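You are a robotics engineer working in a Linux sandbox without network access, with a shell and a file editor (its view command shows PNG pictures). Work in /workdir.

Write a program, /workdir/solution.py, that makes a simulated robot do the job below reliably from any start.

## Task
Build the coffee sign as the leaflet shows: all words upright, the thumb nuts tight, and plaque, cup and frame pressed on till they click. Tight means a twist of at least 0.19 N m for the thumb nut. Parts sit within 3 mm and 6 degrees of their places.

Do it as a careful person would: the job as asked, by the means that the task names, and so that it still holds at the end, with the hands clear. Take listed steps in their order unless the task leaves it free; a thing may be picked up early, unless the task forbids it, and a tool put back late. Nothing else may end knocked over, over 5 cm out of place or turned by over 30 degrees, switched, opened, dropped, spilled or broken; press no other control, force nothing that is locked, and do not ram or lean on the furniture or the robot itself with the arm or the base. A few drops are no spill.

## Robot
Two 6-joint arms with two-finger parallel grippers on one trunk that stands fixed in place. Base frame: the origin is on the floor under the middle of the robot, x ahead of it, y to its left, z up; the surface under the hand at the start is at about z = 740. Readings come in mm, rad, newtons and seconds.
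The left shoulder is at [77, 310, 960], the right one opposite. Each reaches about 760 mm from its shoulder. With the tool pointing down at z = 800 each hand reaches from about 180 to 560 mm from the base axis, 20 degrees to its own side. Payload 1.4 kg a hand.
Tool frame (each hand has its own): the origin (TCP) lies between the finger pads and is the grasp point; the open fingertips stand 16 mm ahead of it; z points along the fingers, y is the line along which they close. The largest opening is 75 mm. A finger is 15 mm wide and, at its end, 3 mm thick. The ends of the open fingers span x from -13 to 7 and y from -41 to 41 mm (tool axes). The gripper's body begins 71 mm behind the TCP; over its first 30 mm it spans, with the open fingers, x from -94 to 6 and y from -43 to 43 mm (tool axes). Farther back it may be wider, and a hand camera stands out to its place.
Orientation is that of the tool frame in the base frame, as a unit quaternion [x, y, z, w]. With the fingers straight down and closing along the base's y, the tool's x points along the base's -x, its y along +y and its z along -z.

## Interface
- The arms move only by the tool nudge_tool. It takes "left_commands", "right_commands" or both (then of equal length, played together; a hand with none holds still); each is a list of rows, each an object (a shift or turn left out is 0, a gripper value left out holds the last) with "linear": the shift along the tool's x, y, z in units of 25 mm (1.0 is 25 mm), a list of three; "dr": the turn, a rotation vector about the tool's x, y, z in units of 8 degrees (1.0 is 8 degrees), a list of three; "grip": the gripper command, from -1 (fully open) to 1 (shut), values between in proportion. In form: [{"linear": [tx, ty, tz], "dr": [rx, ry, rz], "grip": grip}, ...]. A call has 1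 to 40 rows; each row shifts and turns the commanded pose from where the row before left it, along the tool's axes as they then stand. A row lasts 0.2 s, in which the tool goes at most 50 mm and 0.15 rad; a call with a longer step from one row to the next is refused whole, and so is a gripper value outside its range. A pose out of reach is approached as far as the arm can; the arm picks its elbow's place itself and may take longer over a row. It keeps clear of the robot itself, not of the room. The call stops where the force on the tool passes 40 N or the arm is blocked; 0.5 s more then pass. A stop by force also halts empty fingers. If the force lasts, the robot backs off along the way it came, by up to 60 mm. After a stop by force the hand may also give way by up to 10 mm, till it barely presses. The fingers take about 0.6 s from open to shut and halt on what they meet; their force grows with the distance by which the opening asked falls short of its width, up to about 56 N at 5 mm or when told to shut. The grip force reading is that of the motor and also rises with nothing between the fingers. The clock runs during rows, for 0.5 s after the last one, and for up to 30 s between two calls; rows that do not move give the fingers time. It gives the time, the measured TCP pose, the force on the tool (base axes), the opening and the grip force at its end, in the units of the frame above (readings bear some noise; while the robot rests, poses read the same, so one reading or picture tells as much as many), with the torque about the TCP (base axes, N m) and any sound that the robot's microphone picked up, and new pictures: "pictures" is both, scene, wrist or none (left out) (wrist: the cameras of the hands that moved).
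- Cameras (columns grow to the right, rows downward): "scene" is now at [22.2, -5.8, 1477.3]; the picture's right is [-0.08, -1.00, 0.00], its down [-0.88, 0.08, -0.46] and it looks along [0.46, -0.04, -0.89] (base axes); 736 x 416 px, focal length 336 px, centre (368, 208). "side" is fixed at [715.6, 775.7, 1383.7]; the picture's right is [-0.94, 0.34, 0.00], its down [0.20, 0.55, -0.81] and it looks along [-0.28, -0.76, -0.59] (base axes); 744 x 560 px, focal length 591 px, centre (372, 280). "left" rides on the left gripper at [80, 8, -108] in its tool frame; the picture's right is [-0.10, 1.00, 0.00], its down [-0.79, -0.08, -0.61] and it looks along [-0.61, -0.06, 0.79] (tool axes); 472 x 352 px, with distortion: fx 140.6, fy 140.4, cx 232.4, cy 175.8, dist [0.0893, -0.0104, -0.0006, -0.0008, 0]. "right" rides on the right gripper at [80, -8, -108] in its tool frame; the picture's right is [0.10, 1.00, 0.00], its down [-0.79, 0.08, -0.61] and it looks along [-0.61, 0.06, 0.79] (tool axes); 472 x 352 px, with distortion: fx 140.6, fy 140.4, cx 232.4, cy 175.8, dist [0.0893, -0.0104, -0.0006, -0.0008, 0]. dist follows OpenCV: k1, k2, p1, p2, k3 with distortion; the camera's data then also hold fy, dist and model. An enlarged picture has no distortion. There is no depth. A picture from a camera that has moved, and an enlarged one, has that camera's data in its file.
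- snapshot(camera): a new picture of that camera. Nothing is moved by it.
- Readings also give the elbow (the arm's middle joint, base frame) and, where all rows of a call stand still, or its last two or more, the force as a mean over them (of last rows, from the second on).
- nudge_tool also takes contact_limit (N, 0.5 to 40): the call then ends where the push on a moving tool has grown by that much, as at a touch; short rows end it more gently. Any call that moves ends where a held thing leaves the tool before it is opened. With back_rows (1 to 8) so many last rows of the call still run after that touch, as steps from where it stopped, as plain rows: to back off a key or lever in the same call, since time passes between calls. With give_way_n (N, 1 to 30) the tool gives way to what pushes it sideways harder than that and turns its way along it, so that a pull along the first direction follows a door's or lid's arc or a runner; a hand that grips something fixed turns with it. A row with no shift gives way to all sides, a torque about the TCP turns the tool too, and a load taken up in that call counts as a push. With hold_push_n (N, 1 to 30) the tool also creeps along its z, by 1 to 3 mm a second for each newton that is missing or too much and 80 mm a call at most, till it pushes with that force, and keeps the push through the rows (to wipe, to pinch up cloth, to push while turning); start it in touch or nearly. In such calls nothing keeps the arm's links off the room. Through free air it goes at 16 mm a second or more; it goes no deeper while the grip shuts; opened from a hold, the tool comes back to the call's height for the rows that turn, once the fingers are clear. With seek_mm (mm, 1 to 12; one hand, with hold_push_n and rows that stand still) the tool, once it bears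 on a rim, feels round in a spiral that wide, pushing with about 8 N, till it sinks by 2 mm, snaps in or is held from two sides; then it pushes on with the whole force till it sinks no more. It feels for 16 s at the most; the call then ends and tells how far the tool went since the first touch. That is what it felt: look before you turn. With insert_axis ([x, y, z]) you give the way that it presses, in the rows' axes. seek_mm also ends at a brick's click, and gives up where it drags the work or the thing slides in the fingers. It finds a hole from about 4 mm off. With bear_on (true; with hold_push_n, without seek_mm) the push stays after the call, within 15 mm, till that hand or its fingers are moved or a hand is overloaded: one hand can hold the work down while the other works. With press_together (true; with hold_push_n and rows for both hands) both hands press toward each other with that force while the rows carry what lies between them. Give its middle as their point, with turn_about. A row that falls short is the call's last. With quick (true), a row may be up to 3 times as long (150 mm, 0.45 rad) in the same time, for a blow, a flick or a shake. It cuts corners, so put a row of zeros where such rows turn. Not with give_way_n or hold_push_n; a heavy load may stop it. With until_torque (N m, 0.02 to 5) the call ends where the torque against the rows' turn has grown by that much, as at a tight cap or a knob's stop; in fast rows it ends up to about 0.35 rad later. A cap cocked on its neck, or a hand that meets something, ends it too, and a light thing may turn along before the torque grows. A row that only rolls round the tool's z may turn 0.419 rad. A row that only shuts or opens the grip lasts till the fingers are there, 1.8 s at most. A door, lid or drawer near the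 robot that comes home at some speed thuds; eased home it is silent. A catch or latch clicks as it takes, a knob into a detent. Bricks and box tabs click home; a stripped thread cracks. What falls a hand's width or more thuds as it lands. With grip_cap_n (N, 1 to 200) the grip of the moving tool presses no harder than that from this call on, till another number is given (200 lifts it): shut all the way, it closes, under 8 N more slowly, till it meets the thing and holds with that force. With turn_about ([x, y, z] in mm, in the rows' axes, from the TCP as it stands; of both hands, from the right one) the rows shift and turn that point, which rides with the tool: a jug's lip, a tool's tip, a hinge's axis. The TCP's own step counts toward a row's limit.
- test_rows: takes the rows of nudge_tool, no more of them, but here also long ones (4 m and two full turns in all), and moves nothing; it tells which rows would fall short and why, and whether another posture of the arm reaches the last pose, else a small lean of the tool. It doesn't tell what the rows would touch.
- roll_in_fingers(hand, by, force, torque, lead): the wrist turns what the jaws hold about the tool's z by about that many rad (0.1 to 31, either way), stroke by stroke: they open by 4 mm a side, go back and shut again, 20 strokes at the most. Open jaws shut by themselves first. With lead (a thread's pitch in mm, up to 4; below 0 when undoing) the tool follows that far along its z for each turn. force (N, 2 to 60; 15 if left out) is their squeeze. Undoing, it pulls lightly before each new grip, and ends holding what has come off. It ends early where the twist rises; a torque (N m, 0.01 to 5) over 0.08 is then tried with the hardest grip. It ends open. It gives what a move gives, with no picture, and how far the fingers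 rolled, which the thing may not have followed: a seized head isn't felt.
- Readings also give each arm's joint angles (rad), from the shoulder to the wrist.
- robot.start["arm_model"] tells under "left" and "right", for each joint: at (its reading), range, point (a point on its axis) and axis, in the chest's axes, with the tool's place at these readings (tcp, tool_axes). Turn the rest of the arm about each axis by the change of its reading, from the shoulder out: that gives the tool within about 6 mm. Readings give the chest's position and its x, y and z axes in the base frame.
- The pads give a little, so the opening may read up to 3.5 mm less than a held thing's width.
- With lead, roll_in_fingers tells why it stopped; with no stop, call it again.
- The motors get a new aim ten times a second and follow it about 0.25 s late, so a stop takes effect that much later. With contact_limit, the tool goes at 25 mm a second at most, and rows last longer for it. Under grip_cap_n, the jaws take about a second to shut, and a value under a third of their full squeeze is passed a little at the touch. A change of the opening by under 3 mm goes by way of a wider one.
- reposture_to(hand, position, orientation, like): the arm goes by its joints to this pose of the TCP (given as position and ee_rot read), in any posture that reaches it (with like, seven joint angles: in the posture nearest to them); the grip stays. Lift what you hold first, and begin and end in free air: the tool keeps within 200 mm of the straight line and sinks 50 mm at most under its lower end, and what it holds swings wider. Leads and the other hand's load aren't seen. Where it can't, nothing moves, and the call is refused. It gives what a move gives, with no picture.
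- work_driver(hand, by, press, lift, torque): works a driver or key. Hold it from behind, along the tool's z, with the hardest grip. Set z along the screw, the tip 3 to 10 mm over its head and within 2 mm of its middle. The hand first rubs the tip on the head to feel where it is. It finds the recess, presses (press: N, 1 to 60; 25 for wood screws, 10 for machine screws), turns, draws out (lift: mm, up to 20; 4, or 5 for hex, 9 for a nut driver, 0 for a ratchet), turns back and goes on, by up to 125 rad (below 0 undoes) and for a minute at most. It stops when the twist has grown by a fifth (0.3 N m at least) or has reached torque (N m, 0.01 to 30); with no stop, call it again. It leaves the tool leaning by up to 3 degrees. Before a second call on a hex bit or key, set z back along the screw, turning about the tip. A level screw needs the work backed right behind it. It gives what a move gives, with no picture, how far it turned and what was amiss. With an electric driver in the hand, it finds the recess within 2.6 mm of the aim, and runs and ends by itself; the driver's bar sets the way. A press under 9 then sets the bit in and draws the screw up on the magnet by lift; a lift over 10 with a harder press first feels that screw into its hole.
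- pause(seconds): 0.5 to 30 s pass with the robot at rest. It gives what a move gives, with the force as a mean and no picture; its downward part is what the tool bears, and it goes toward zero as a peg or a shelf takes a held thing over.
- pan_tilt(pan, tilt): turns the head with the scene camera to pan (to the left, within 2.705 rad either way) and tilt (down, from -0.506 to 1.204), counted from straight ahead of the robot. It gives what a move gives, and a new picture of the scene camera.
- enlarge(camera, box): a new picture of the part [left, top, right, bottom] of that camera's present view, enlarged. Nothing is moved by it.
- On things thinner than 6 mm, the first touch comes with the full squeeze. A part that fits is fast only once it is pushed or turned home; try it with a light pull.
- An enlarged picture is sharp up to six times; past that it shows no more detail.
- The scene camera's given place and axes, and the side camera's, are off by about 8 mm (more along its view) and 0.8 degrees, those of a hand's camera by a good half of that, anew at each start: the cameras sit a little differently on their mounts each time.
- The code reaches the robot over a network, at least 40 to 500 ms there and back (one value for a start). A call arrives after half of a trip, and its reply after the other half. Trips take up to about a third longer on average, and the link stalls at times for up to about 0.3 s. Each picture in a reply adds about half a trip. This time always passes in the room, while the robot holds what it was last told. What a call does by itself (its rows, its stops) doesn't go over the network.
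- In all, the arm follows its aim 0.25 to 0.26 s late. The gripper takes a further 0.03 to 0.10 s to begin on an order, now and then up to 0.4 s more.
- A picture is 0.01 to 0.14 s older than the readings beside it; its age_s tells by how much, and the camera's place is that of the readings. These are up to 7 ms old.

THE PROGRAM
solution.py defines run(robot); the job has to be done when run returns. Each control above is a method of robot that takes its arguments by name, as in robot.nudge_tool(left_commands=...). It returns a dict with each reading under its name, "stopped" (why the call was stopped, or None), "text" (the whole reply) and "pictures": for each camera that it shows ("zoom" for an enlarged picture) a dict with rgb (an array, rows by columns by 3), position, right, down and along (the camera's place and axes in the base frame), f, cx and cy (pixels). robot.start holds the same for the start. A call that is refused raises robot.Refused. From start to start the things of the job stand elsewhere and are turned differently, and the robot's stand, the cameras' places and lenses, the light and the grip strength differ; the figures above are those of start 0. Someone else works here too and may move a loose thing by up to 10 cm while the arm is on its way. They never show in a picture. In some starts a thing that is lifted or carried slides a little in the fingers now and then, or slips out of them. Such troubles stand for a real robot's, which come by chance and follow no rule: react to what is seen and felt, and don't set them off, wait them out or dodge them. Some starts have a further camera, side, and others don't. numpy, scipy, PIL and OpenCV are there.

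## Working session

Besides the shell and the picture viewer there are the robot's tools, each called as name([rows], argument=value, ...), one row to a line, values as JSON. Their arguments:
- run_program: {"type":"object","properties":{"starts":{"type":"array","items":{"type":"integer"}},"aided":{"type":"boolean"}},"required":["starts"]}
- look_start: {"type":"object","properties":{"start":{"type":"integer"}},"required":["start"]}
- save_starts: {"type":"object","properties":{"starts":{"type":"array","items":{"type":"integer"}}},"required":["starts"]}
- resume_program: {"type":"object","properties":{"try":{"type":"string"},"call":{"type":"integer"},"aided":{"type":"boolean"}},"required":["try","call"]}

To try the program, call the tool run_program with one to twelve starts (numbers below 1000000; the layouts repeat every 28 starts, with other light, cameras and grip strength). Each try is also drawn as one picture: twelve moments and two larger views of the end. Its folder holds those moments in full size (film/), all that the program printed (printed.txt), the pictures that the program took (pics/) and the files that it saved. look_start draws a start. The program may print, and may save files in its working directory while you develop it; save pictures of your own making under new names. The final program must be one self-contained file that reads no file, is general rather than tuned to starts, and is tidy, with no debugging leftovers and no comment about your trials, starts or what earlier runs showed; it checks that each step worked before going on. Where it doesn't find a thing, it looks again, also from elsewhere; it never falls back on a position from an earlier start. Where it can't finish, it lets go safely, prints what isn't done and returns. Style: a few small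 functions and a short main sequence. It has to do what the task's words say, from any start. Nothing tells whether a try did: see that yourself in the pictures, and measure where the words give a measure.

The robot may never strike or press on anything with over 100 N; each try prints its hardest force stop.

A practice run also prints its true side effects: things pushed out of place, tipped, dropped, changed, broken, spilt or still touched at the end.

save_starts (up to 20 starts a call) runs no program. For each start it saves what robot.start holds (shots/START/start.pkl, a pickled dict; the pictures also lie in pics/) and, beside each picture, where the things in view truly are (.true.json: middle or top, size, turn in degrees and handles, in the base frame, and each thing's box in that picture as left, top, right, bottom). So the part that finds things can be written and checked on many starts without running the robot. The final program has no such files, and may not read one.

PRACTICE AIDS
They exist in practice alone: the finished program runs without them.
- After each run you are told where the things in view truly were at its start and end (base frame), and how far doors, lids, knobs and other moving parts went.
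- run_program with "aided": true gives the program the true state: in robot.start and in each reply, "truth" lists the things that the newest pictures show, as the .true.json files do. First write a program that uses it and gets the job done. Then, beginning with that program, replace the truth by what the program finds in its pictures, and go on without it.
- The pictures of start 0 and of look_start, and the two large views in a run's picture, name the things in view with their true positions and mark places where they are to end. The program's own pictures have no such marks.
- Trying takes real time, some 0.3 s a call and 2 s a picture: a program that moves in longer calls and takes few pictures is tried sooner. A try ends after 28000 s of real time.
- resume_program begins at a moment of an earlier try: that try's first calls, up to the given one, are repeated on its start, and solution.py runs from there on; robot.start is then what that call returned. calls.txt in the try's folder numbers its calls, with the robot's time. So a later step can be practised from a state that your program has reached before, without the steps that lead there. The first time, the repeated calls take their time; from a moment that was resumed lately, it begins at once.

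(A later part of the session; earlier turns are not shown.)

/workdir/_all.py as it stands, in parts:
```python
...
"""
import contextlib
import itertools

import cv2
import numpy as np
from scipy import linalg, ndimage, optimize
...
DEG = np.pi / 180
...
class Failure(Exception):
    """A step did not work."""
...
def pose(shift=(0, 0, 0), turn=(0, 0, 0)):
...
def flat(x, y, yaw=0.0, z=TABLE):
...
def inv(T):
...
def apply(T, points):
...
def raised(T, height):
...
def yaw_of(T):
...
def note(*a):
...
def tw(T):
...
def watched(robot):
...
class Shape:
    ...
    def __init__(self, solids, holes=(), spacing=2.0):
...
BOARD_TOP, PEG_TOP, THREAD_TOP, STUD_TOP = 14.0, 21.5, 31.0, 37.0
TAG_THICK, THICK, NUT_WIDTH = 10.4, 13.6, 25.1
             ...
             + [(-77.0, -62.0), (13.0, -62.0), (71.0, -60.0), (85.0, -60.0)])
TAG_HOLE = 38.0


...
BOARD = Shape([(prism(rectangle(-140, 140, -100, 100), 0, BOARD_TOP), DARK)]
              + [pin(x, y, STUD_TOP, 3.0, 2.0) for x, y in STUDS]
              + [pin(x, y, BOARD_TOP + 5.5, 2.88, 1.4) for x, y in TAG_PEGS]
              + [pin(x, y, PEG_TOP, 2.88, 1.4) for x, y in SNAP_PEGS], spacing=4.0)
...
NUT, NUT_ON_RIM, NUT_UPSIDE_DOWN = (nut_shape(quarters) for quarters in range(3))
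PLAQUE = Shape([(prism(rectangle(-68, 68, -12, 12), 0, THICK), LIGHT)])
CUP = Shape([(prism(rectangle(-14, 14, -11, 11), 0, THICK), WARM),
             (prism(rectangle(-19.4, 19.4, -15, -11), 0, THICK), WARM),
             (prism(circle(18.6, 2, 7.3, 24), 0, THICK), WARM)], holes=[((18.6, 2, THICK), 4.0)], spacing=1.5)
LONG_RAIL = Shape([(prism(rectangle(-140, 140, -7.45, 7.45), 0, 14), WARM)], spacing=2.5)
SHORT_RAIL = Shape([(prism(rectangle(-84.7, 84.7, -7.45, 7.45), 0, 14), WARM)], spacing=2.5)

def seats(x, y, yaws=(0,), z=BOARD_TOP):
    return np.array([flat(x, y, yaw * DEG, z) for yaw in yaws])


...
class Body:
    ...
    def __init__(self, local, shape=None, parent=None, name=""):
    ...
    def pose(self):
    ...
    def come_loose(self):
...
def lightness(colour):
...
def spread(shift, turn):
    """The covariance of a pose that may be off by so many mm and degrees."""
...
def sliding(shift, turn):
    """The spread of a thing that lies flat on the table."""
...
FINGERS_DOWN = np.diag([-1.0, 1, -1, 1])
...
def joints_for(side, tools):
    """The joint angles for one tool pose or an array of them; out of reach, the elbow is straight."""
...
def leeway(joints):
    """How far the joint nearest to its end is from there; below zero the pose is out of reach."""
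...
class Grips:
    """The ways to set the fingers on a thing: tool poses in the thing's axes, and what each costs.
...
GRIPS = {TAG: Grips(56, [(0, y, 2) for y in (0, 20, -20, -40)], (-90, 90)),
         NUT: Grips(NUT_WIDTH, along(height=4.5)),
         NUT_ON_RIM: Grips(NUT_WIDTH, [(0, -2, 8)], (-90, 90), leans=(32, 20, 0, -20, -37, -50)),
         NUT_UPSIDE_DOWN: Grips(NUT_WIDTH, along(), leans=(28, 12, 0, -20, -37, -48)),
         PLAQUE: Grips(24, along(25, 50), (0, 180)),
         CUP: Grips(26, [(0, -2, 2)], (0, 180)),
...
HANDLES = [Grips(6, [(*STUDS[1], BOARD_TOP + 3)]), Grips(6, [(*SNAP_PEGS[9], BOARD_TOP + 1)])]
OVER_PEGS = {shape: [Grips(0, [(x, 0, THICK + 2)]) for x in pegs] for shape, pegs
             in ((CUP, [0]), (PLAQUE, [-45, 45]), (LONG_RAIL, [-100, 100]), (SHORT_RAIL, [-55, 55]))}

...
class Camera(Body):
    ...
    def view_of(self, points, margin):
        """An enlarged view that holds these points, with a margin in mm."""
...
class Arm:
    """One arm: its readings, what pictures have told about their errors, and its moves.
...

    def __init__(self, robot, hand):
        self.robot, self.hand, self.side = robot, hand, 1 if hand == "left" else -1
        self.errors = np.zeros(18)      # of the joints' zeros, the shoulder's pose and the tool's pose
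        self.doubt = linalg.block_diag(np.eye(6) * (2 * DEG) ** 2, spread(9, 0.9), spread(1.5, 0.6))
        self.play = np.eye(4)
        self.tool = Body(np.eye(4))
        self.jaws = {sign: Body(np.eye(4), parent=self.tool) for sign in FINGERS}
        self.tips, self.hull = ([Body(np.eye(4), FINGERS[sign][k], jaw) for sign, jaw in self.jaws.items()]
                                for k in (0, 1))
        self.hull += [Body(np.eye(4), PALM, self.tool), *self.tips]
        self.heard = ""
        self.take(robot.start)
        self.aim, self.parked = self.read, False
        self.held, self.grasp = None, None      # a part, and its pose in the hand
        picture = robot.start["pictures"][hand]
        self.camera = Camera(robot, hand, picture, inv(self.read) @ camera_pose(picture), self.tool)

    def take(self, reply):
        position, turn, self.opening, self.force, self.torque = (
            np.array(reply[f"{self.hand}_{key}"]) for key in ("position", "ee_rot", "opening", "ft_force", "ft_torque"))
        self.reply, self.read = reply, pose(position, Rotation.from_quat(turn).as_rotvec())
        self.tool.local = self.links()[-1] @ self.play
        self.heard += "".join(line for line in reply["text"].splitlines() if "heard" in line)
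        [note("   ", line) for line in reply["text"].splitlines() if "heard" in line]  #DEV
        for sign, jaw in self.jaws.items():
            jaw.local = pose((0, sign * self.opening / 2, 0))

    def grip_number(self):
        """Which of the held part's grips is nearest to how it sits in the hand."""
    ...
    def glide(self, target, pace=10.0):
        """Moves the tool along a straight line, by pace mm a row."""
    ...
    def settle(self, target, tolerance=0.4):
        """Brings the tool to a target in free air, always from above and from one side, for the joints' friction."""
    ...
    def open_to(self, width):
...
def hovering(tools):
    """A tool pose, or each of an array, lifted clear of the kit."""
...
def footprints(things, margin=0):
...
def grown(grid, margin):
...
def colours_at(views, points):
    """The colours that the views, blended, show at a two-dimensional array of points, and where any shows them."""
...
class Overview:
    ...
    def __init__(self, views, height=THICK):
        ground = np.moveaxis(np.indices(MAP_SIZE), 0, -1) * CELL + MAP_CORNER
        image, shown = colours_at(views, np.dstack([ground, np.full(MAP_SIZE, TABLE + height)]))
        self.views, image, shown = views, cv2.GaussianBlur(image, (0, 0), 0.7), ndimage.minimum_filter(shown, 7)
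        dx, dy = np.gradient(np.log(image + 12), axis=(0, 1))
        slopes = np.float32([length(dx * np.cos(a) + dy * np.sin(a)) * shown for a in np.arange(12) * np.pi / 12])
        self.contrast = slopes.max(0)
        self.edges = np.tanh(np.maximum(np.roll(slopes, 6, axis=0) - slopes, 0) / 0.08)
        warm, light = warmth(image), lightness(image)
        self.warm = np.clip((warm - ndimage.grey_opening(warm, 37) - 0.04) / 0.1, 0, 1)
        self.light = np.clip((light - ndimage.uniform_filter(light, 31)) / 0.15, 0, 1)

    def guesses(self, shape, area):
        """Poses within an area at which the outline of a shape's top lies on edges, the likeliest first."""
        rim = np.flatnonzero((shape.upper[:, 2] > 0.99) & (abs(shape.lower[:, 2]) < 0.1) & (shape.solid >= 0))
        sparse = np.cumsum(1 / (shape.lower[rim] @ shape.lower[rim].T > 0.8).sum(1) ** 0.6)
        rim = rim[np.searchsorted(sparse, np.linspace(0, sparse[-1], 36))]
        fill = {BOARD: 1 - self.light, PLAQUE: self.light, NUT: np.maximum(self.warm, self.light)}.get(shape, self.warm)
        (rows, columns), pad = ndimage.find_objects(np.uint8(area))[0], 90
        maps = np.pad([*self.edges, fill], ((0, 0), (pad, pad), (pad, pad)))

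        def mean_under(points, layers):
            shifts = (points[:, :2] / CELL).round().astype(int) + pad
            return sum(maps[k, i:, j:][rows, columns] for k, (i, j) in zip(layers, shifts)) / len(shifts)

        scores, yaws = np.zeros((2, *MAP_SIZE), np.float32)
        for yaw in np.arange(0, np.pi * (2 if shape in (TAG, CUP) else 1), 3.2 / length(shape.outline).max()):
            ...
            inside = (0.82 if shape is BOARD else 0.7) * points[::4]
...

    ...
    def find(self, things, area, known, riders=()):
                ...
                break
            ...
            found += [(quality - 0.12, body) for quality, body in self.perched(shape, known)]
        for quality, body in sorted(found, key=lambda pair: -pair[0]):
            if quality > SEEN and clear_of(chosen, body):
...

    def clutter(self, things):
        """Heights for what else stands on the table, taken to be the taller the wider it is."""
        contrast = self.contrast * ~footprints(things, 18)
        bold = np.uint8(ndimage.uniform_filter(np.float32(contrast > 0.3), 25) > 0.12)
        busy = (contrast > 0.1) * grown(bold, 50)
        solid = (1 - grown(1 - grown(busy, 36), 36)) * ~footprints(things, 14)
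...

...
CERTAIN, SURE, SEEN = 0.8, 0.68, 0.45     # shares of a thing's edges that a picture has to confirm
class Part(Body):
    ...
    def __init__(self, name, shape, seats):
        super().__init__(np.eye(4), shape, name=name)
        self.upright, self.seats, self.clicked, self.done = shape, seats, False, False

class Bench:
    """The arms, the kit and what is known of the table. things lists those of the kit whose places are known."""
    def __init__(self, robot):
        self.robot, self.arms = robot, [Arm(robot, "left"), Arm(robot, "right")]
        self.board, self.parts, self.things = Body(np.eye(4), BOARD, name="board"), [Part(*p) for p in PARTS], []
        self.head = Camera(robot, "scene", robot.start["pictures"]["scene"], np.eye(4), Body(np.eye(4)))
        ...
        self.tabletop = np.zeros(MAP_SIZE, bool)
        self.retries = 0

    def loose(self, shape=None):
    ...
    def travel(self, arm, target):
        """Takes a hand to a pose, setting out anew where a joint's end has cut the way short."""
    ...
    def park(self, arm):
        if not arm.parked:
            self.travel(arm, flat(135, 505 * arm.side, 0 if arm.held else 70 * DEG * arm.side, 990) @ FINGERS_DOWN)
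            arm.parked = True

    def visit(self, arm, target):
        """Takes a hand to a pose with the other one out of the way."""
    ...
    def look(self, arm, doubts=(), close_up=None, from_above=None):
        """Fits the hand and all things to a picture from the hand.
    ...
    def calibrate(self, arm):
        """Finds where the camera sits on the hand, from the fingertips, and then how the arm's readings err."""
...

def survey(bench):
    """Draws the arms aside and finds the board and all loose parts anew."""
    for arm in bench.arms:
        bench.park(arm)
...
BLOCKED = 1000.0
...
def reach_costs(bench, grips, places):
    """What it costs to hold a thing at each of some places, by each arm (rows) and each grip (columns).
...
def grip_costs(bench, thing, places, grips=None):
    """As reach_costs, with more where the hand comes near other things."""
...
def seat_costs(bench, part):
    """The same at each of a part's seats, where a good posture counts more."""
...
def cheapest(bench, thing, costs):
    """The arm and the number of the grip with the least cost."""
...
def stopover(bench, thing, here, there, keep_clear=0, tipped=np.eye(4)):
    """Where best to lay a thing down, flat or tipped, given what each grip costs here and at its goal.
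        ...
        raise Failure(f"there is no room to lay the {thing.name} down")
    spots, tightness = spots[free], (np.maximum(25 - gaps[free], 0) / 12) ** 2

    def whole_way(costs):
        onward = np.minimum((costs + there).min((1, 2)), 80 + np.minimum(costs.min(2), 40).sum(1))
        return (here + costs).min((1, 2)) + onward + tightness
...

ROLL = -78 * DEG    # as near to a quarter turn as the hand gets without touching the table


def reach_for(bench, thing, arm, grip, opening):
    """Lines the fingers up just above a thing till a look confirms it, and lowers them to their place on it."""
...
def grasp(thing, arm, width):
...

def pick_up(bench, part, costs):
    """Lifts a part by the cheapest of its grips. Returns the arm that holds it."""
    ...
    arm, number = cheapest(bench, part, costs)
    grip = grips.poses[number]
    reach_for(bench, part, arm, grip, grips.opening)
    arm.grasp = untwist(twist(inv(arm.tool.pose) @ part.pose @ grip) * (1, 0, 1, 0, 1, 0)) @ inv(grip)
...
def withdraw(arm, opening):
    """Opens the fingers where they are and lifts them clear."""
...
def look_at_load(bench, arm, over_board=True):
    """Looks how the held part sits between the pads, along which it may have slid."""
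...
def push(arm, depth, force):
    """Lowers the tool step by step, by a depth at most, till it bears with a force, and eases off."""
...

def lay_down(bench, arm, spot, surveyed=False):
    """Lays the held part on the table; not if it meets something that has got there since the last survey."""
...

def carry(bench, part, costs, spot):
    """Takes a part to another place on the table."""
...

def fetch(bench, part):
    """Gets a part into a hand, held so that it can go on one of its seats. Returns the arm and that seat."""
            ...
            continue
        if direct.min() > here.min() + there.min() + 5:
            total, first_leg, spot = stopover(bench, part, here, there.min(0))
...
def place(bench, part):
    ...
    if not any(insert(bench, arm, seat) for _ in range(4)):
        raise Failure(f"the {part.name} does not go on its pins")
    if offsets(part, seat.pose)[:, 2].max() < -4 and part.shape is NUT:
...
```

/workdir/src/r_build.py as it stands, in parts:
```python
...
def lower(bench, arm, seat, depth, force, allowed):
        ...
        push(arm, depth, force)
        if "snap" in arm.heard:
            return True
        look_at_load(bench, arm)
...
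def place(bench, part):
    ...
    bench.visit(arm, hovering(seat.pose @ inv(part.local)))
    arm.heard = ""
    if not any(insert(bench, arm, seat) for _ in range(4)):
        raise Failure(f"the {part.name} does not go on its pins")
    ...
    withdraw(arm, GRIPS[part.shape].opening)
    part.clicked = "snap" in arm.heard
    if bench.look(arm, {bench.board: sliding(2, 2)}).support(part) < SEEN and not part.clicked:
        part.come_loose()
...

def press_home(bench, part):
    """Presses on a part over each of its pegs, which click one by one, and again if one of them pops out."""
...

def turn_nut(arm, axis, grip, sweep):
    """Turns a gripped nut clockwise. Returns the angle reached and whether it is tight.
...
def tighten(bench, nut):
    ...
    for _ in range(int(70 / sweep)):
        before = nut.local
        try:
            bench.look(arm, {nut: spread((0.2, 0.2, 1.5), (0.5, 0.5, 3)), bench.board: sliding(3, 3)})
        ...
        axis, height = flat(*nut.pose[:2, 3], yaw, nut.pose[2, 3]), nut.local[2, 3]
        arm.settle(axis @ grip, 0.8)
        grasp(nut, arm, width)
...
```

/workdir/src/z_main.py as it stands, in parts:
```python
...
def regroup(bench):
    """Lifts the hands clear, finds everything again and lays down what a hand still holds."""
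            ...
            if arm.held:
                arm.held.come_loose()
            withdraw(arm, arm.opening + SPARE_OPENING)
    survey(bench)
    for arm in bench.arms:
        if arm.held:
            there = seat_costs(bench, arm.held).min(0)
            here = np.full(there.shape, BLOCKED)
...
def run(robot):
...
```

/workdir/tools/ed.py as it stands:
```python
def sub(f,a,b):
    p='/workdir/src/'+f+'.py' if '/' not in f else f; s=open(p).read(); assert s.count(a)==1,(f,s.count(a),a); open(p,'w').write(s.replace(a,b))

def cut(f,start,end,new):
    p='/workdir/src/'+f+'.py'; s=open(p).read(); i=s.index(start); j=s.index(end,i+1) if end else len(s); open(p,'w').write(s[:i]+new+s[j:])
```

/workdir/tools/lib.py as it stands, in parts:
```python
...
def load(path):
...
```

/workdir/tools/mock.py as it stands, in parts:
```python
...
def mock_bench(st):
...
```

View /workdir/pics/a.png

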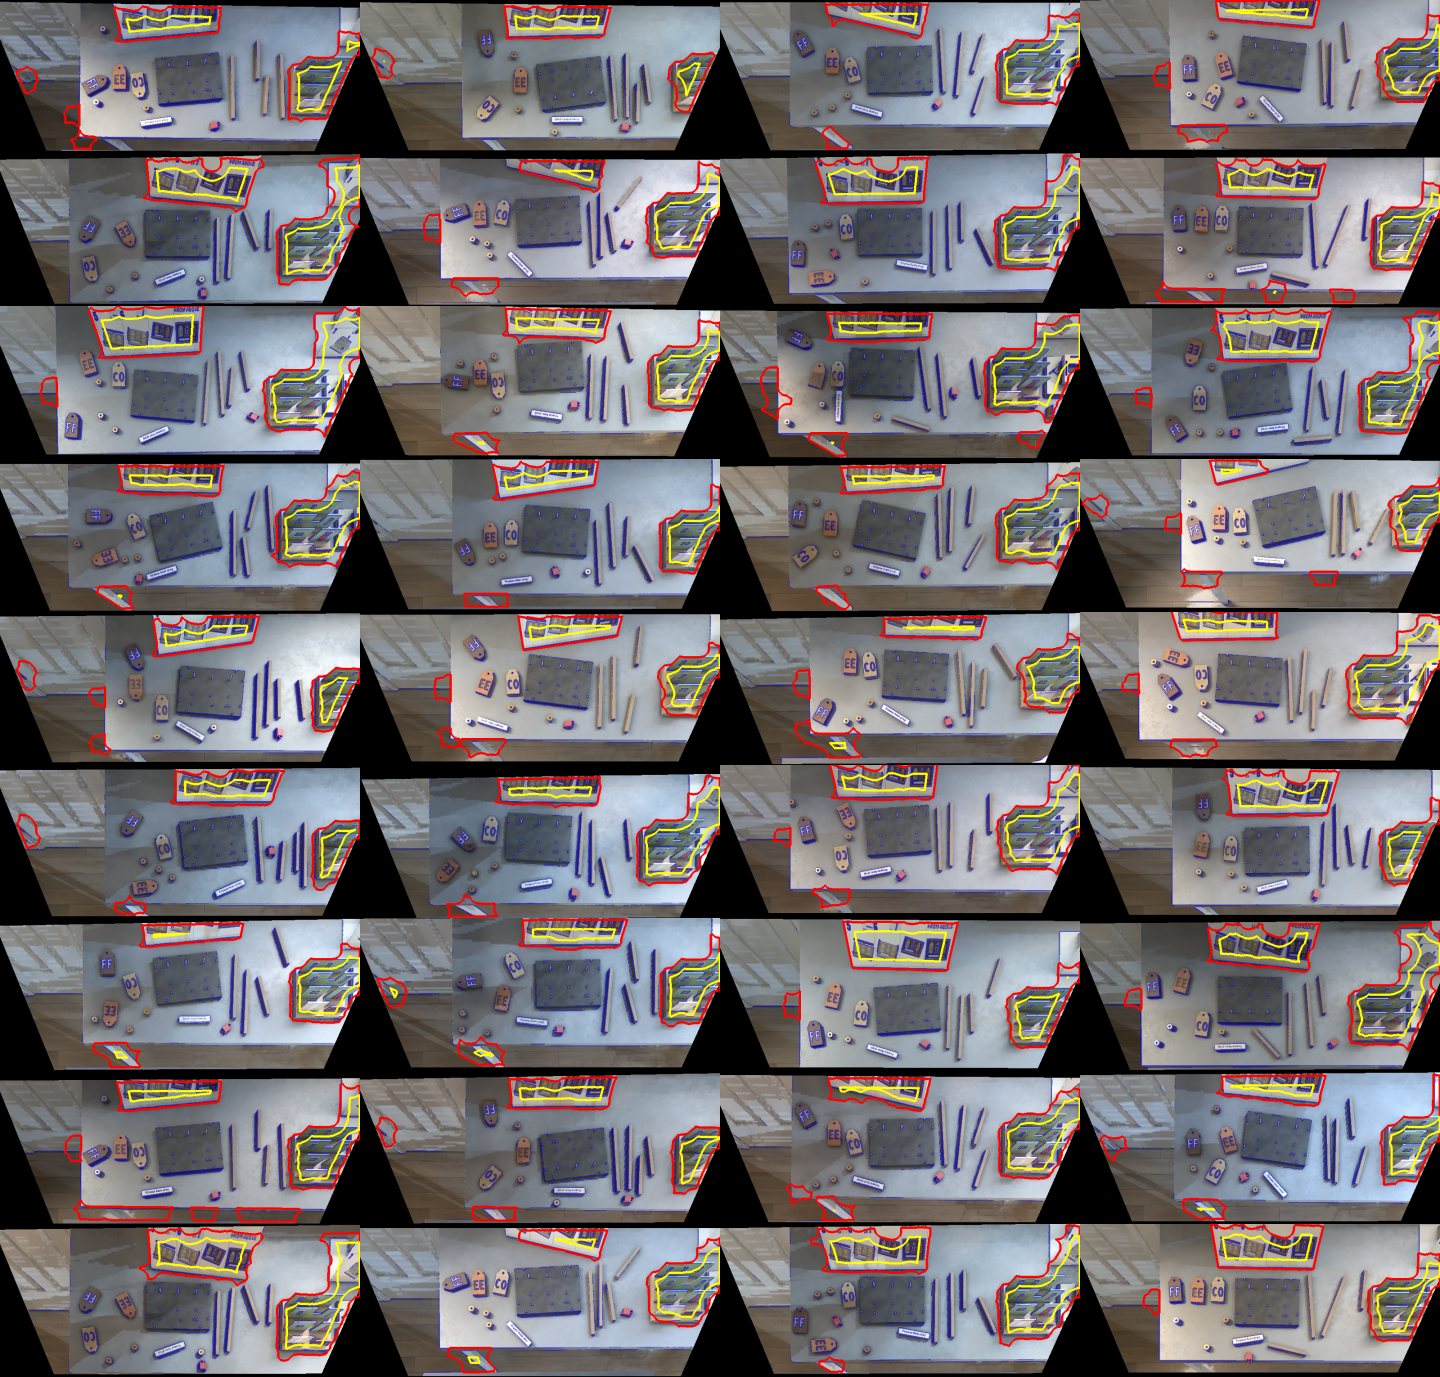

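```bash
cd /workdir; ls /tmp/cand_* | wc -l; cat > exp/c4.py <<'E'
import glob,pickle,numpy as np
rows=[r for f in sorted(glob.glob('/tmp/cand_*')) for r in pickle.load(open(f,'rb'))]
B=lambda r:np.nan_to_num(r['busy'])
for sh,n in (('TAG',3),('LONG_RAIL',2),('PLAQUE',1),('SHORT_RAIL',2),('CUP',1),('NUT',3)):
    T=[r for r in rows if r['shape']==sh and r['d']<25]; F=[r for r in rows if r['shape']==sh and r['d']>=40 and r['q']>.4]
    print(sh)
    for name,f in (('q',lambda r:r['q']),('q-.5b',lambda r:r['q']-.5*B(r)),('q+.5f-.4b',lambda r:r['q']+.5*r['fill']-.4*B(r)),('q+f-.5b',lambda r:r['q']+r['fill']-.5*B(r)),('q+.5f-.4b-far',lambda r:r['q']+.5*r['fill']-.4*B(r)-.001*max(r['xy'][0]-620,0))):
        m=sorted((sorted(f(r) for r in T if r['run']==run)[-n]-max((f(r) for r in F if r['run']==run),default=0),run[-3:]) for run in {r['run'] for r in T} if sum(r['run']==run for r in T)>=n)
        print('   ',name,[(round(float(a),2),b) for a,b in m[:5]])
E
python3 exp/c4.py
```

```text
36
TAG
    q [(0.01, '148'), (0.03, '166'), (0.05, '174'), (0.07, '151'), (0.12, '163')]
    q-.5b [(0.11, '148'), (0.14, '175'), (0.14, '174'), (0.15, '166'), (0.19, '159')]
    q+.5f-.4b [(0.17, '169'), (0.17, '148'), (0.18, '166'), (0.22, '174'), (0.25, '175')]
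    q+f-.5b [(0.15, '169'), (0.25, '166'), (0.28, '148'), (0.32, '174'), (0.35, '175')]
    q+.5f-.4b-far [(0.28, '166'), (0.29, '169'), (0.29, '148'), (0.34, '174'), (0.38, '175')]
LONG_RAIL
    q [(0.2, '156'), (0.2, '147'), (0.4, '155'), (0.45, '157'), (0.63, '161')]
    q-.5b [(0.01, '156'), (0.19, '147'), (0.26, '155'), (0.36, '157'), (0.43, '154')]
    q+.5f-.4b [(0.15, '156'), (0.28, '147'), (0.41, '155'), (0.55, '157'), (0.97, '161')]
    q+f-.5b [(0.22, '156'), (0.36, '147'), (0.51, '155'), (0.7, '157'), (1.43, '154')]
    q+.5f-.4b-far [(0.15, '156'), (0.28, '147'), (0.41, '155'), (0.55, '157'), (0.97, '161')]
PLAQUE
    q [(0.1, '159'), (0.21, '158'), (0.21, '166'), (0.22, '157'), (0.32, '143')]
    q-.5b [(0.26, '157'), (0.3, '159'), (0.32, '166'), (0.36, '169'), (0.37, '170')]
    q+.5f-.4b [(0.29, '157'), (0.34, '159'), (0.4, '169'), (0.43, '170'), (0.43, '166')]
    q+f-.5b [(0.25, '157'), (0.36, '169'), (0.46, '159'), (0.46, '148'), (0.48, '142')]
    q+.5f-.4b-far [(0.29, '157'), (0.34, '159'), (0.4, '169'), (0.44, '148'), (0.45, '158')]
SHORT_RAIL
    q [(-0.21, '152'), (-0.07, '141'), (0.16, '146'), (0.24, '164'), (0.25, '163')]
    q-.5b [(-0.22, '152'), (0.02, '141'), (0.14, '149'), (0.21, '154'), (0.26, '146')]
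    q+.5f-.4b [(-0.26, '152'), (0.11, '141'), (0.24, '154'), (0.25, '149'), (0.26, '146')]
    q+f-.5b [(-0.3, '152'), (0.24, '141'), (0.26, '154'), (0.29, '149'), (0.3, '146')]
    q+.5f-.4b-far [(-0.26, '152'), (0.17, '149'), (0.22, '154'), (0.25, '164'), (0.26, '146')]
CUP
    q [(0.18, '160'), (0.19, '153'), (0.2, '151'), (0.2, '161'), (0.21, '149')]
    q-.5b [(0.29, '153'), (0.33, '161'), (0.34, '172'), (0.35, '175'), (0.35, '169')]
    q+.5f-.4b [(0.34, '160'), (0.34, '153'), (0.34, '169'), (0.36, '152'), (0.36, '172')]
    q+f-.5b [(0.36, '169'), (0.38, '153'), (0.39, '160'), (0.4, '140'), (0.41, '152')]
    q+.5f-.4b-far [(0.34, '153'), (0.47, '172'), (0.5, '160'), (0.5, '151'), (0.51, '144')]
NUT
    q [(0.23, '147'), (0.25, '165'), (0.25, '156'), (0.26, '172'), (0.26, '161')]
    q-.5b [(0.34, '155'), (0.34, '158'), (0.4, '145'), (0.4, '154'), (0.41, '165')]
    q+.5f-.4b [(0.34, '155'), (0.36, '158'), (0.39, '165'), (0.39, '145'), (0.42, '173')]
    q+f-.5b [(0.36, '155'), (0.39, '158'), (0.42, '165'), (0.43, '145'), (0.47, '173')]
    q+.5f-.4b-far [(0.39, '165'), (0.46, '154'), (0.49, '170'), (0.54, '168'), (0.54, '159')]
```

```bash
cd /workdir; python3 - <<'E'
exec(open('tools/ed.py').read())
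# ranking of finds
sub('i_find','''        self.warm = np.clip((warm - ndimage.grey_opening(warm, 37) - 0.04) / 0.1, 0, 1)
        self.light = np.clip((light - ndimage.uniform_filter(light, 31)) / 0.15, 0, 1)
''','''        self.warm = np.clip((warm - ndimage.grey_opening(warm, 37) - 0.04) / 0.1, 0, 1)
        self.light = np.clip((light - ndimage.uniform_filter(light, 31)) / 0.15, 0, 1)

    def fill(self, shape):
        """A map of where the colours are those of a shape."""
        return {BOARD: 1 - self.light, PLAQUE: self.light, NUT: np.maximum(self.warm, self.light)}.get(shape, self.warm)

    def standing(self, body, known):
        """How much a body looks like a thing that lies on the plain table, rather than like a detail of another."""
        around = footprints([body], 30) & ~footprints([body, *known], 12)
        inside = self.fill(body.shape)[ndimage.binary_erosion(footprints([body]))]
        return 0.7 * inside.sum() / (inside.size + 1) - 0.45 * (self.contrast[around] > 0.1).sum() / (around.sum() + 1)
''')
sub('i_find','''        fill = {BOARD: 1 - self.light, PLAQUE: self.light, NUT: np.maximum(self.warm, self.light)}.get(shape, self.warm)
        (rows''','''        (rows''')
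sub('i_find','[*self.edges, fill]','[*self.edges, self.fill(shape)]')
sub('i_find','key=lambda pair: -pair[0]):','key=lambda pair: -pair[0] - self.standing(pair[1], known)):')
sub('i_find','''np.float32(contrast > 0.3), 25) > 0.12)
        busy = (contrast > 0.1) * grown(bold, 50)''','''np.float32(contrast > 0.3), 31) > 0.16)
        busy = (contrast > 0.1) * grown(bold, 80)''')
sub('i_find','"""Heights for what else stands on the table, taken to be the taller the wider it is."""','"""Heights for what else stands on the table: patches of dense, bold edges, the taller the wider they are."""')
# sounds
sub('g_arm','def __init__(self, robot, hand):\n        self.robot, self.hand, self.side = robot, hand, 1 if hand == "left" else -1','def __init__(self, robot, hand, clicks):\n        self.robot, self.hand, self.side, self.clicks = robot, hand, 1 if hand == "left" else -1, clicks')
sub('g_arm','        self.heard = ""\n','')
sub('g_arm','''        self.heard += "".join(line for line in reply["text"].splitlines() if "heard" in line)
''','''        self.clicks += re.findall("snap|pop", "".join(re.findall("heard.*", reply["text"])))
''')
sub('a_geom','import contextlib\nimport itertools\n','import contextlib\nimport copy\nimport itertools\nimport re\n')
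sub('k_bench','self.upright, self.seats, self.clicked, self.done = shape, seats, False, False','self.upright, self.seats, self.done = shape, seats, False')
sub('k_bench','''        self.robot, self.arms = robot, [Arm(robot, "left"), Arm(robot, "right")]
''','''        self.clicks = []        # what has been heard of the part in work: it snaps in, and may pop out again
        self.robot, self.arms = robot, [Arm(robot, hand, self.clicks) for hand in ("left", "right")]
''')
sub('k_bench','''        self.retries = 0
''','''        self.retries, self.fallen = 0, set()        # of the present step; the shapes of parts that have been dropped
''')
sub('k_bench','''            self.travel(arm, flat(135, 505 * arm.side, 0 if arm.held else 70 * DEG * arm.side, 990) @ FINGERS_DOWN)
''','''            ahead, yaw = (310, 0) if arm.held else (135, 70 * DEG)      # a load has to stay clear of the shoulder
            self.travel(arm, flat(ahead, 505 * arm.side, yaw * arm.side, 990) @ FINGERS_DOWN)
''')
sub('r_build','''        if "snap" in arm.heard:
            return True''','''        if bench.clicks:
            return True''')
sub('r_build','    arm.heard = ""\n    if not any','    bench.clicks.clear()\n    if not any')
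sub('r_build','''    part.clicked = "snap" in arm.heard
''','')
sub('r_build','< SEEN and not part.clicked:','< SEEN and not bench.clicks:')
cut('r_build','def press_home','def turn_nut','''def height_of(bench, arm, part):
    """Looks how high over the table a part sits on its pins."""
    before = part.local
    try:
        bench.look(arm, {part: spread((0.2, 0.2, 1.5), (0.5, 0.5, 3)), bench.board: sliding(3, 3)})
        note(" height", part.local[2, 3], tw(bench.board.pose)[[0, 1, 5]])  #DEV
        return part.local[2, 3]
    finally:
        part.local = before


def press(bench, part, grips):
    """Presses down on a part, with shut fingers or holding it. Returns the arm that did it."""
    arm, number = cheapest(bench, part, grip_costs(bench, part, part.pose, grips))
    reach_for(bench, part, arm, grips.poses[number], grips.opening)
    if grips.width:
        grasp(part, arm, grips.width)
    push(arm, 36, 14 if grips.width else 24)
    withdraw(arm, grips.opening)
    return arm


def press_home(bench, part):
    """Presses on a part over each of its pegs till it has snapped in.

    One that stays silent is gripped anew, which frees it, and pressed again; then it has to be seen fully down.
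    """
    for retry in range(3):
        for grips in [GRIPS[part.shape]] * (retry > 0) + OVER_PEGS[part.shape]:
            arm = press(bench, part, grips)
        if bench.clicks[-1:] == ["snap"]:
            return
    if height_of(bench, arm, part) > BOARD_TOP + 1.2:
        raise Failure(f"the {part.name} does not click home")
    print(f"The {part.name} is fully down, but its click was not heard.")


''')
cut('r_build','        before = nut.local\n        try:','        arm.settle(axis @ grip','''        height = np.clip(height_of(bench, arm, nut), BOARD_TOP + TAG_THICK + 0.5, STUD_TOP)
        nut.local = flat(*stud, yaw_of(nut.local), height)
        axis = flat(*nut.pose[:2, 3], yaw, nut.pose[2, 3])
''')
E
grep -n "heard\|clicked" src/*.py tools/*.py exp/t9.py; sed -n '/^def tighten/,/^def install/p' src/r_build.py; OMP_NUM_THREADS=1 python3 exp/c5.py 0.3; R=($(cd runs; ls -d 039_* 038_* 035_* 031_* 028_*)); (OMP_NUM_THREADS=1 nohup python3 exp/d6.py ${R[@]:0:28} > /tmp/d6a.log 2>&1 &); (OMP_NUM_THREADS=1 nohup python3 exp/d6.py ${R[@]:28} > /tmp/d6b.log 2>&1 &)
```

```text
src/g_arm.py:53:        self.clicks += re.findall("snap|pop", "".join(re.findall("heard.*", reply["text"])))
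src/g_arm.py:54:        [note("   ", line) for line in reply["text"].splitlines() if "heard" in line]  #DEV
src/k_bench.py:19:        self.clicks = []        # what has been heard of the part in work: it snaps in, and may pop out again
src/r_build.py:106:    print(f"The {part.name} is fully down, but its click was not heard.")
tools/mock.py:22:                if d>0 and footprints([s.bench.board])[cells(s.T[h][:,3])]: s.r[h+'_ft_force']=[0,0,d*2]; s.r['text']='heard: snap'*(arm.held.shape not in(TAG,NUT)); s.r[h+'_position']=s.T[h][:3,3]+(0,0,d)
tools/sum.py:15:        elif s.startswith('heard'): out+='('+s[7:]+')' if s[7:]!='snap' else '*'
def tighten(bench, nut):
    """Screws a nut down its stud, stroke by stroke, till it is tight."""
    arm, grip, sweep = best_stroke(bench, nut)
    note("tighten", nut.name, arm.hand, sweep / DEG, np.arcsin(grip[2, 0]) / DEG)  #DEV
    stud, yaw, width = nut.seats[0, :2, 3], yaw_of(nut.pose), GRIPS[NUT].width
    bench.visit(arm, raised(nut.pose @ grip, 25))
    arm.open_to(width + 17)
    for _ in range(int(70 / sweep)):
        height = np.clip(height_of(bench, arm, nut), BOARD_TOP + TAG_THICK + 0.5, STUD_TOP)
        nut.local = flat(*stud, yaw_of(nut.local), height)
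        axis = flat(*nut.pose[:2, 3], yaw, nut.pose[2, 3])
        arm.settle(axis @ grip, 0.8)
        grasp(nut, arm, width)
        angle, tight = turn_nut(arm, raised(axis, -2 if height > THREAD_TOP - 1.5 else 0), grip, sweep)
        if tight and height < (BOARD_TOP + TAG_THICK + THREAD_TOP) / 2:
            return withdraw(arm, width + 17)
        arm.open_to(width + 17)
        arm.trim(1)
        arm.follow(arc(arm, raised(axis, 1), grip, angle, 0, 0.14))
        if tight:
            break
    raise Failure(f"the {nut.name} does not run down its stud")


def install(bench, part):
```

View /workdir/pics/a.png

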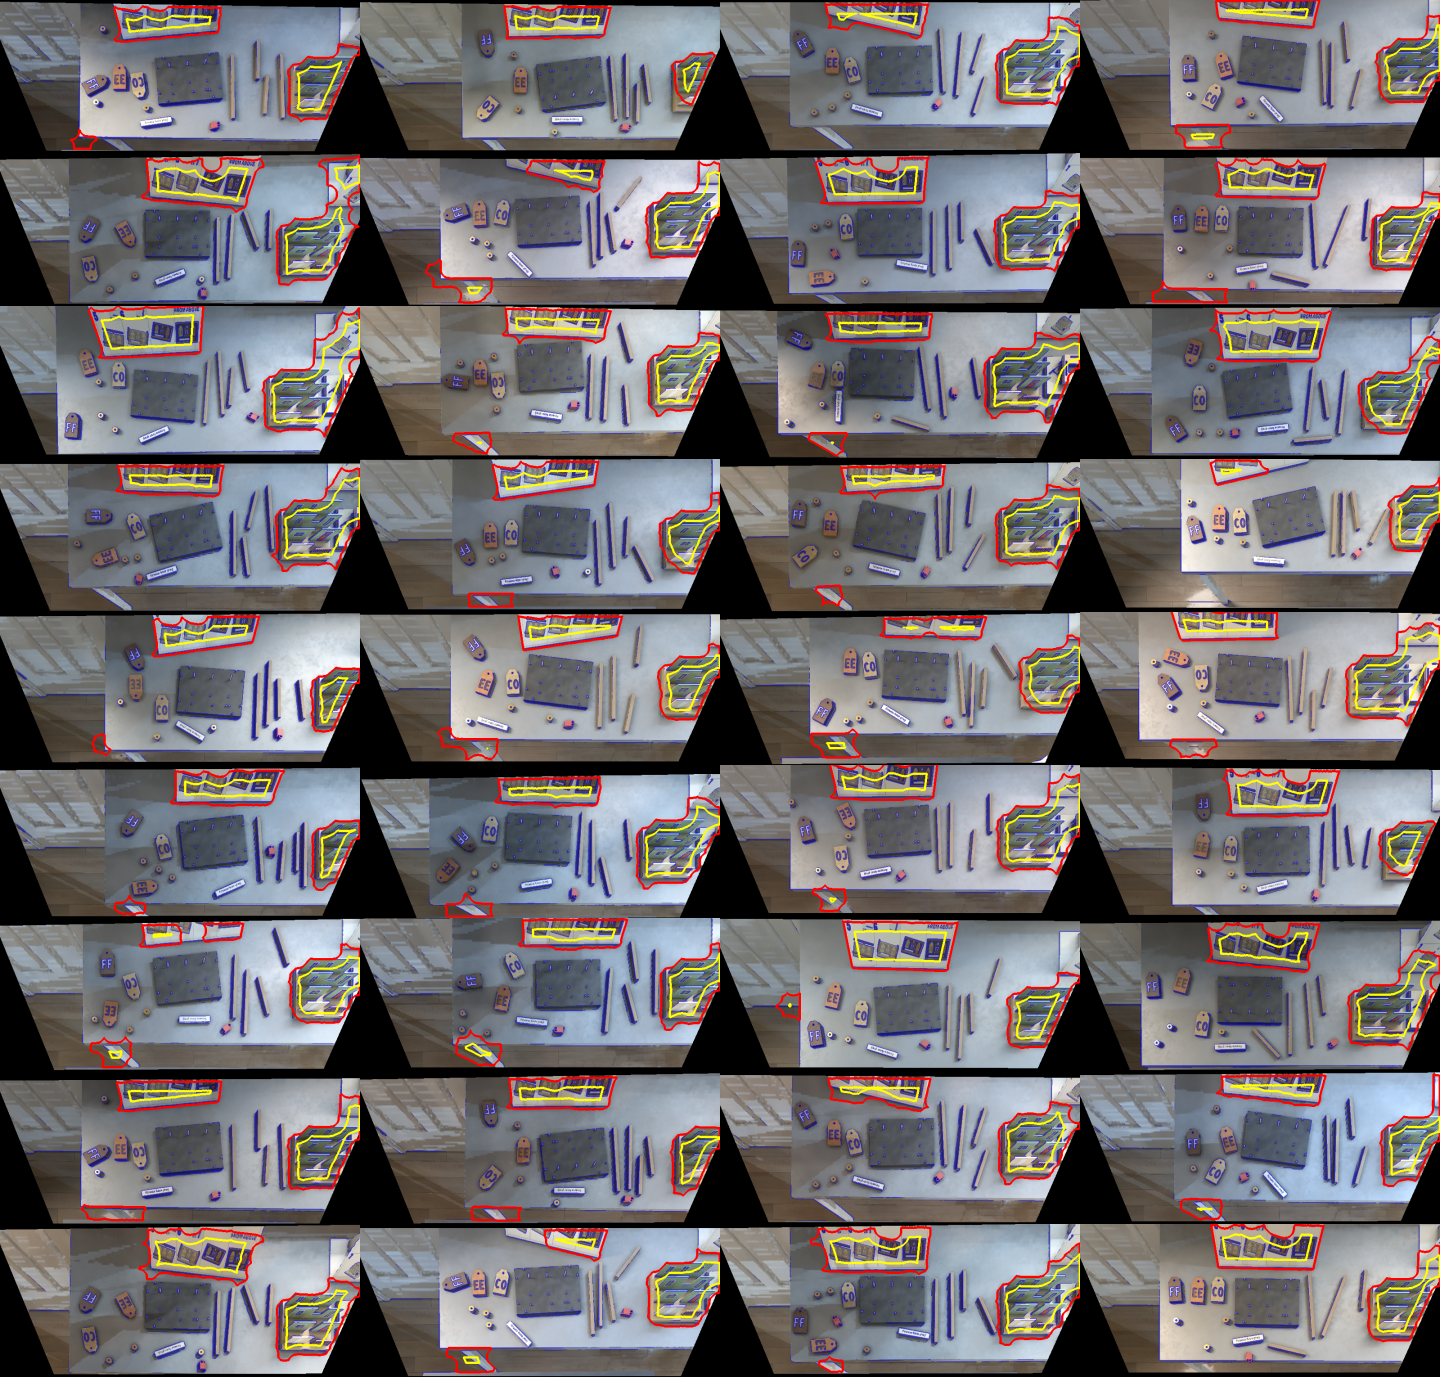

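```bash
cd /workdir; python3 - <<'E'
exec(open('tools/ed.py').read())
sub('i_find','np.float32(contrast > 0.3), 31) > 0.16)','np.float32(contrast > 0.3), 25) > 0.12)')
sub('i_find','grown(bold, 80)','grown(bold, 66)')
sub('a_geom','import copy\n','')
sub('c_kit','TAG_HOLE = 38.0\n','TAG_HOLE = 38.0\n')
sub('c_kit','''

def seats(''','''RAIL_HOLES = {LONG_RAIL: (-100, 100), SHORT_RAIL: (-55, 55)}


def seats(''')
sub('f_kin','''OVER_PEGS = {shape: [Grips(0, [(x, 0, THICK + 2)]) for x in pegs] for shape, pegs
             in ((CUP, [0]), (PLAQUE, [-45, 45]), (LONG_RAIL, [-100, 100]), (SHORT_RAIL, [-55, 55]))}''','''OVER_PEGS = {shape: [Grips(0, [(x, 0, THICK + 2)]) for x in pegs]
             for shape, pegs in {CUP: (0,), PLAQUE: (-45, 45), **RAIL_HOLES}.items()}''')
sub('l_survey','def survey(bench):','''def holes_on_top(bench, rail):
    """Whether the head sees dark spots on a rail where its holes would be if it lay upside down."""
    for arm in bench.arms:
        bench.park(arm)
    view, dips = bench.head.view_of(apply(rail.pose, rail.shape.corners), 25), []
    for x in RAIL_HOLES[rail.shape]:
        patch = np.dstack([*np.mgrid[x - 18:x + 19, -5:6], np.full((37, 11), THICK)])
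        profile = lightness(colours_at([view], apply(rail.pose, patch))[0]).mean(1)
        dips.append((ndimage.grey_closing(profile, 13) - profile).max())
    note("  dips", np.array(dips))  #DEV
    return np.mean(dips) > 0.25


def survey(bench):''')
sub('m_plan','''    spots, tightness = spots[free], (np.maximum(25 - gaps[free], 0) / 12) ** 2
''','''    spots, tightness = spots[free], (np.maximum(25 - gaps[free], 0) / 12) ** 2
    if tipped[2, 2] < 1:        # it has to be within reach after it has fallen flat, too
        tightness += reach_costs(bench, GRIPS[thing.upright], spots @ inv(tipped)).min((1, 2))
''')
sub('p_act','''ROLL = -78 * DEG    # as near to a quarter turn as the hand gets without touching the table
''','''ROLL, TILT = -78 * DEG, 61 * DEG    # as far as the hand can turn a nut and a rail over without touching the table
''')
sub('p_act','def pick_up(bench, part, costs):','def pick_up(bench, part, costs, higher=0):')
sub('p_act','    grip = grips.poses[number]\n    reach_for(bench, part, arm, grip, grips.opening)','    grip = raised(grips.poses[number], higher)\n    reach_for(bench, part, arm, grip, grips.opening)')
cut('p_act','def lay_down','def carry','''def set_down(bench, arm, spot):
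    """Lowers the held part on to the table. Returns how far above the spot it came to a stop."""
    note("put", arm.held.name, tw(spot)[[0, 1, 5]])  #DEV
    bench.visit(arm, hovering(spot @ inv(arm.held.local)))
    with contextlib.suppress(Failure):
        look_at_load(bench, arm, over_board=False)
    arm.settle(raised(spot @ inv(arm.grasp), 7), 1.0)
    push(arm, 9, 8)
    note("  laid", (arm.tool.pose @ arm.grasp - spot)[2, 3])  #DEV
    return (arm.tool.pose - spot @ inv(arm.grasp))[2, 3]


def lay_down(bench, arm, spot, surveyed=False):
    """Lays the held part on the table; not if it meets something that has got there since the last survey."""
    part = arm.held
    if set_down(bench, arm, spot) > 4.5 and not surveyed:
        raise Failure(f"something lies under the {part.name}")
    part.parent, part.local = None, spot
    withdraw(arm, GRIPS[part.shape].opening)


def put_aside(bench, arm):
    """Lays the held part down where it is best picked up again."""
    there = seat_costs(bench, arm.held).min(0)
    here = np.full(there.shape, BLOCKED)
    here[bench.arms.index(arm), arm.grip_number()] = 0
    lay_down(bench, arm, stopover(bench, arm.held, here, there)[2], surveyed=True)


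''')
sub('p_act','def fetch(bench, part):','''def tip_over(bench, rail):
    """Rolls a rail by a quarter turn: sets it on an edge, tilted past its balance, and draws the fingers from under it."""
    tipped, here, opening = pose((0, 0, 13), (TILT, 0, 0)), grip_costs(bench, rail, rail.pose), GRIPS[rail.shape].opening
    _, costs, spot = stopover(bench, rail, here, 0 * here, tipped=tipped)
    arm = pick_up(bench, rail, costs, higher=3.5)
    set_down(bench, arm, raised(spot, -8))
    arm.held, rail.parent, rail.local = None, None, spot @ inv(tipped) @ pose((0, -11, 0))
    arm.open_to(opening)
    arm.glide(pose(rail.pose[:3, :3] @ (0, -25, 4)) @ arm.tool.pose, pace=2)
    withdraw(arm, opening)


def fetch(bench, part):''')
sub('p_act','''        if direct.min() > here.min()''','''        if part.shape in RAIL_HOLES and (bench.retries or bench.rail_fell) and holes_on_top(bench, part):
            tip_over(bench, part)
            tip_over(bench, part)
            continue
        if direct.min() > here.min()''')
sub('k_bench','''self.retries, self.fallen = 0, set()        # of the present step; the shapes of parts that have been dropped''','''self.retries, self.rail_fell = 0, False''')
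sub('r_build','''        raise Failure(f"the {part.name} does not go on its pins")''','''        if part.shape in RAIL_HOLES and bench.rail_fell:        # it may have landed with its holes to one side
            put_aside(bench, arm)
            tip_over(bench, part)
        raise Failure(f"the {part.name} does not go on its pins")''')
sub('z_main','''                arm.held.come_loose()
''','''                arm.held.come_loose()
                bench.rail_fell |= arm.held.shape in RAIL_HOLES
''')
cut('z_main','            there = seat_costs','            survey(bench)\n\n','            put_aside(bench, arm)\n')
E
cat > exp/m41.py <<'E'
def run(robot):
    robot=watched(robot); bench=Bench(robot); survey(bench); s=int(os.getcwd().split('start')[-1])
    for a in reversed(bench.arms): bench.calibrate(a)
    rail=min(bench.loose(LONG_RAIL if s%2 else SHORT_RAIL),key=lambda r:grip_costs(bench,r,r.pose).min())
    for k in range(4):
        try:
            tip_over(bench,rail); print(k,holes_on_top(bench,rail))
        except Failure as f:
            print('fail',f); note('MISHAP',f); regroup(bench)
E
cat tools/build.py; cat /tmp/d6?.log | awk '{print $1,$2,$5,$8}' | tr '\n' ';'; cat /tmp/f.sh; cat exp/t9.py; sed -n 30,60p tools/mock.py
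```

```text
import glob,sys
# usage: build.py [--final] [main files]
args=[a for a in sys.argv[1:] if a!='--final']; final='--final' in sys.argv
files=sorted(glob.glob('/workdir/src/[a-y]_*.py'))
if not final: files.insert(1,'/workdir/tools/dev.py')
src=''.join(open(f).read() for f in files+(args or ['/workdir/src/z_main.py']))
if final: src=''.join(l for l in src.splitlines(True) if '#DEV' not in l)
compile(src,'solution.py','exec'); open('/workdir/solution.py','w').write(src); print(len(src.splitlines()),'lines')
OMP_NUM_THREADS=1 python3 exp/t9.py "$@" | tr -d "'[](,)" | sed -e 's/calls.*puts/puts/' -e 's/\.0//g' | cut -c1-200
exec(open('/workdir/tools/lib.py').read()); exec(open('/workdir/tools/mock.py').read()); exec(open('/workdir/src/z_main.py').read())
import io,re; Bench.calibrate=lambda b,a:0
def survey(b):
    for a in b.arms: b.park(a)
def build(b):
    survey(b); attempt(b,draw_board_in)
    for p in b.parts:
        if not attempt(b,install,p): break
for s in map(int,sys.argv[1:]):
    _LOG[0]=io.StringIO(); t0=time.time(); b=mock_bench(s); build(b); L=_LOG[0].getvalue(); open(f'/tmp/mock{s}.txt','w').write(L)
    print(s,'done',sum(p.done for p in b.parts),'calls',b.robot.n,'looks',b.looks,'worst',round(b.robot.worst,2),'puts',re.findall(r'^put (\w+ ?\w*)',L,re.M),'drag',re.findall('^rake.*',L,re.M),'lean',min(map(float,re.findall(r'^reach.* (\S+)$',L,re.M))),re.findall(r'^tighten \w+ nut (\w)\w+ (\d+).0 (\S+)',L,re.M),round(time.time()-t0),flush=True)
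    quality=support
def mock_bench(st):
    r=Fake(st); b=r.bench=Bench(r); tr=truth(st); np.random.default_rng(st).shuffle(tr)
    for p in [b.board,*b.parts]:
        t=[t for t in tr if t.shape is p.shape][0]; tr.remove(t); p.local=t.local; b.things.append(p)
    g=np.zeros(MAP_SIZE,np.uint8); stamp(g,np.vstack([apply(t.pose,t.shape.corners) for t in b.things]),1); b.tabletop=grown(g,10)>0
    b.looks=0
    def look(*a,**k): b.looks+=1; return FakeFit()
    b.look=look
    return b
```

```bash
cd /workdir; sed -n 1,22p src/z_main.py; cat > exp/t10.py <<'E'
exec(open('/workdir/tools/lib.py').read()); exec(open('/workdir/tools/mock.py').read()); exec(open('/workdir/src/z_main.py').read())
for s in map(int,sys.argv[1:]):
    b=mock_bench(s); t0=time.time()
    print('park',[leeway(joints_for(a.side,flat(310,505*a.side,0,990)@FINGERS_DOWN)) for a in b.arms])
    rail=min(b.loose(LONG_RAIL if s%2 else SHORT_RAIL),key=lambda r:grip_costs(b,r,r.pose).min())
    for k in range(2): tip_over(b,rail); print('   ->',tw(rail.pose),b.robot.worst,time.time()-t0)
E
OMP_NUM_THREADS=1 python3 exp/t10.py 27 2 | grep -v -E "^  off|^  down|gripped"; sleep 100; cat /tmp/d6?.log | awk '{print $1,$2,$5,$8}' | tr '\n' ';'
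```

```text
# ---------------------------------------------------------------- the main sequence

def regroup(bench):
    """Lifts the hands clear, finds everything again and lays down what a hand still holds."""
    for arm in bench.arms:
        if arm.held and abs(arm.opening - GRIPS[arm.held.shape].width) < 5:
            arm.trim(1)
            arm.glide(hovering(arm.tool.pose), pace=5)
        elif not arm.parked:
            if arm.held:
                arm.held.come_loose()
                bench.rail_fell |= arm.held.shape in RAIL_HOLES
            withdraw(arm, arm.opening + SPARE_OPENING)
    survey(bench)
    for arm in bench.arms:
        if arm.held:
            put_aside(bench, arm)
            survey(bench)


@contextlib.contextmanager
def mishaps_reported(robot):
park [0.12155543308895847, 0.12155543308895847]
reach upper rail right [ 420. -204.    4.] [1. 0.] 0.0
put upper rail [ 400. -144.    0.]
  in hand [0. 0. 0. 0. 0. 0.]
  pushed 9.0 0 [0 0 0] [ 0. -0. -9.]
  laid -2.0
   -> [ 400. -155.  740.   -0.    0.    0.] 0.16169384053121147 3.316243886947632
reach upper rail right [ 400. -155.    0.] [1. 0.] 0.0
put upper rail [ 416. -144.    0.]
  in hand [0. 0. 0. 0. 0. 0.]
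  pushed 9.0 0 [0 0 0] [ 0.  0. -9.]
  laid -2.0
   -> [ 416. -155.  740.   -0.    0.    0.] 0.16169384053121147 7.128605842590332
park [0.12155543308895847, 0.12155543308895847]
reach right rail right [ 422. -348.  -18.] [1. 0.] 0.0
put right rail [ 464.   -336.    -20.32]
  in hand [0. 0. 0. 0. 0. 0.]
  pushed 9.0 0 [0 0 0] [ 0.  0. -9.]
  laid -2.0
   -> [ 459.79 -346.16  740.     -0.      0.    -22.5 ] 0.10668264237696848 3.6949098110198975
reach right rail right [ 459.79 -346.16  -22.5 ] [1. 0.] 0.0
put right rail [ 480.   -336.    -20.32]
  in hand [0. 0. 0. 0. 0. 0.]
  pushed 9.0 0 [0 0 0] [ 0.  0. -9.]
  laid -2.0
   -> [ 475.79 -346.16  740.     -0.      0.    -22.5 ] 0.10668264237696848 7.732289791107178
```

```bash
cd /workdir; python3 - <<'E'
exec(open('/workdir/tools/lib.py').read())
for x,y,z in ((310,505,990),(310,505,950),(290,505,940),(135,505,990)): j=joints_for(1,flat(x,y,0,z)@FINGERS_DOWN); print(j,leeway(j))
exec(open('tools/ed.py').read())
sub('k_bench','''            ahead, yaw = (310, 0) if arm.held else (135, 70 * DEG)      # a load has to stay clear of the shoulder
            self.travel(arm, flat(ahead, 505 * arm.side, yaw * arm.side, 990) @ FINGERS_DOWN)''','''            x, yaw, z = (310, 0, 960) if arm.held else (135, 70 * DEG, 990)     # a load has to clear the shoulder
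            self.travel(arm, flat(x, 505 * arm.side, yaw * arm.side, z) @ FINGERS_DOWN)''')
E
python3 tools/build.py src/z_main.py exp/m41.py
```

```text
[ 0.61  0.34 -0.18 -0.16 -0.   -0.61] 0.12155543308895847
[ 0.61  0.34 -0.02 -0.32 -0.   -0.61] 0.2805319995892215
[ 0.64  0.28  0.1  -0.37 -0.   -0.64] 0.3389018605913592
[ 1.04 -0.13  0.34 -0.21 -0.   -1.04] 0.17091962411548503
1792 lines
```

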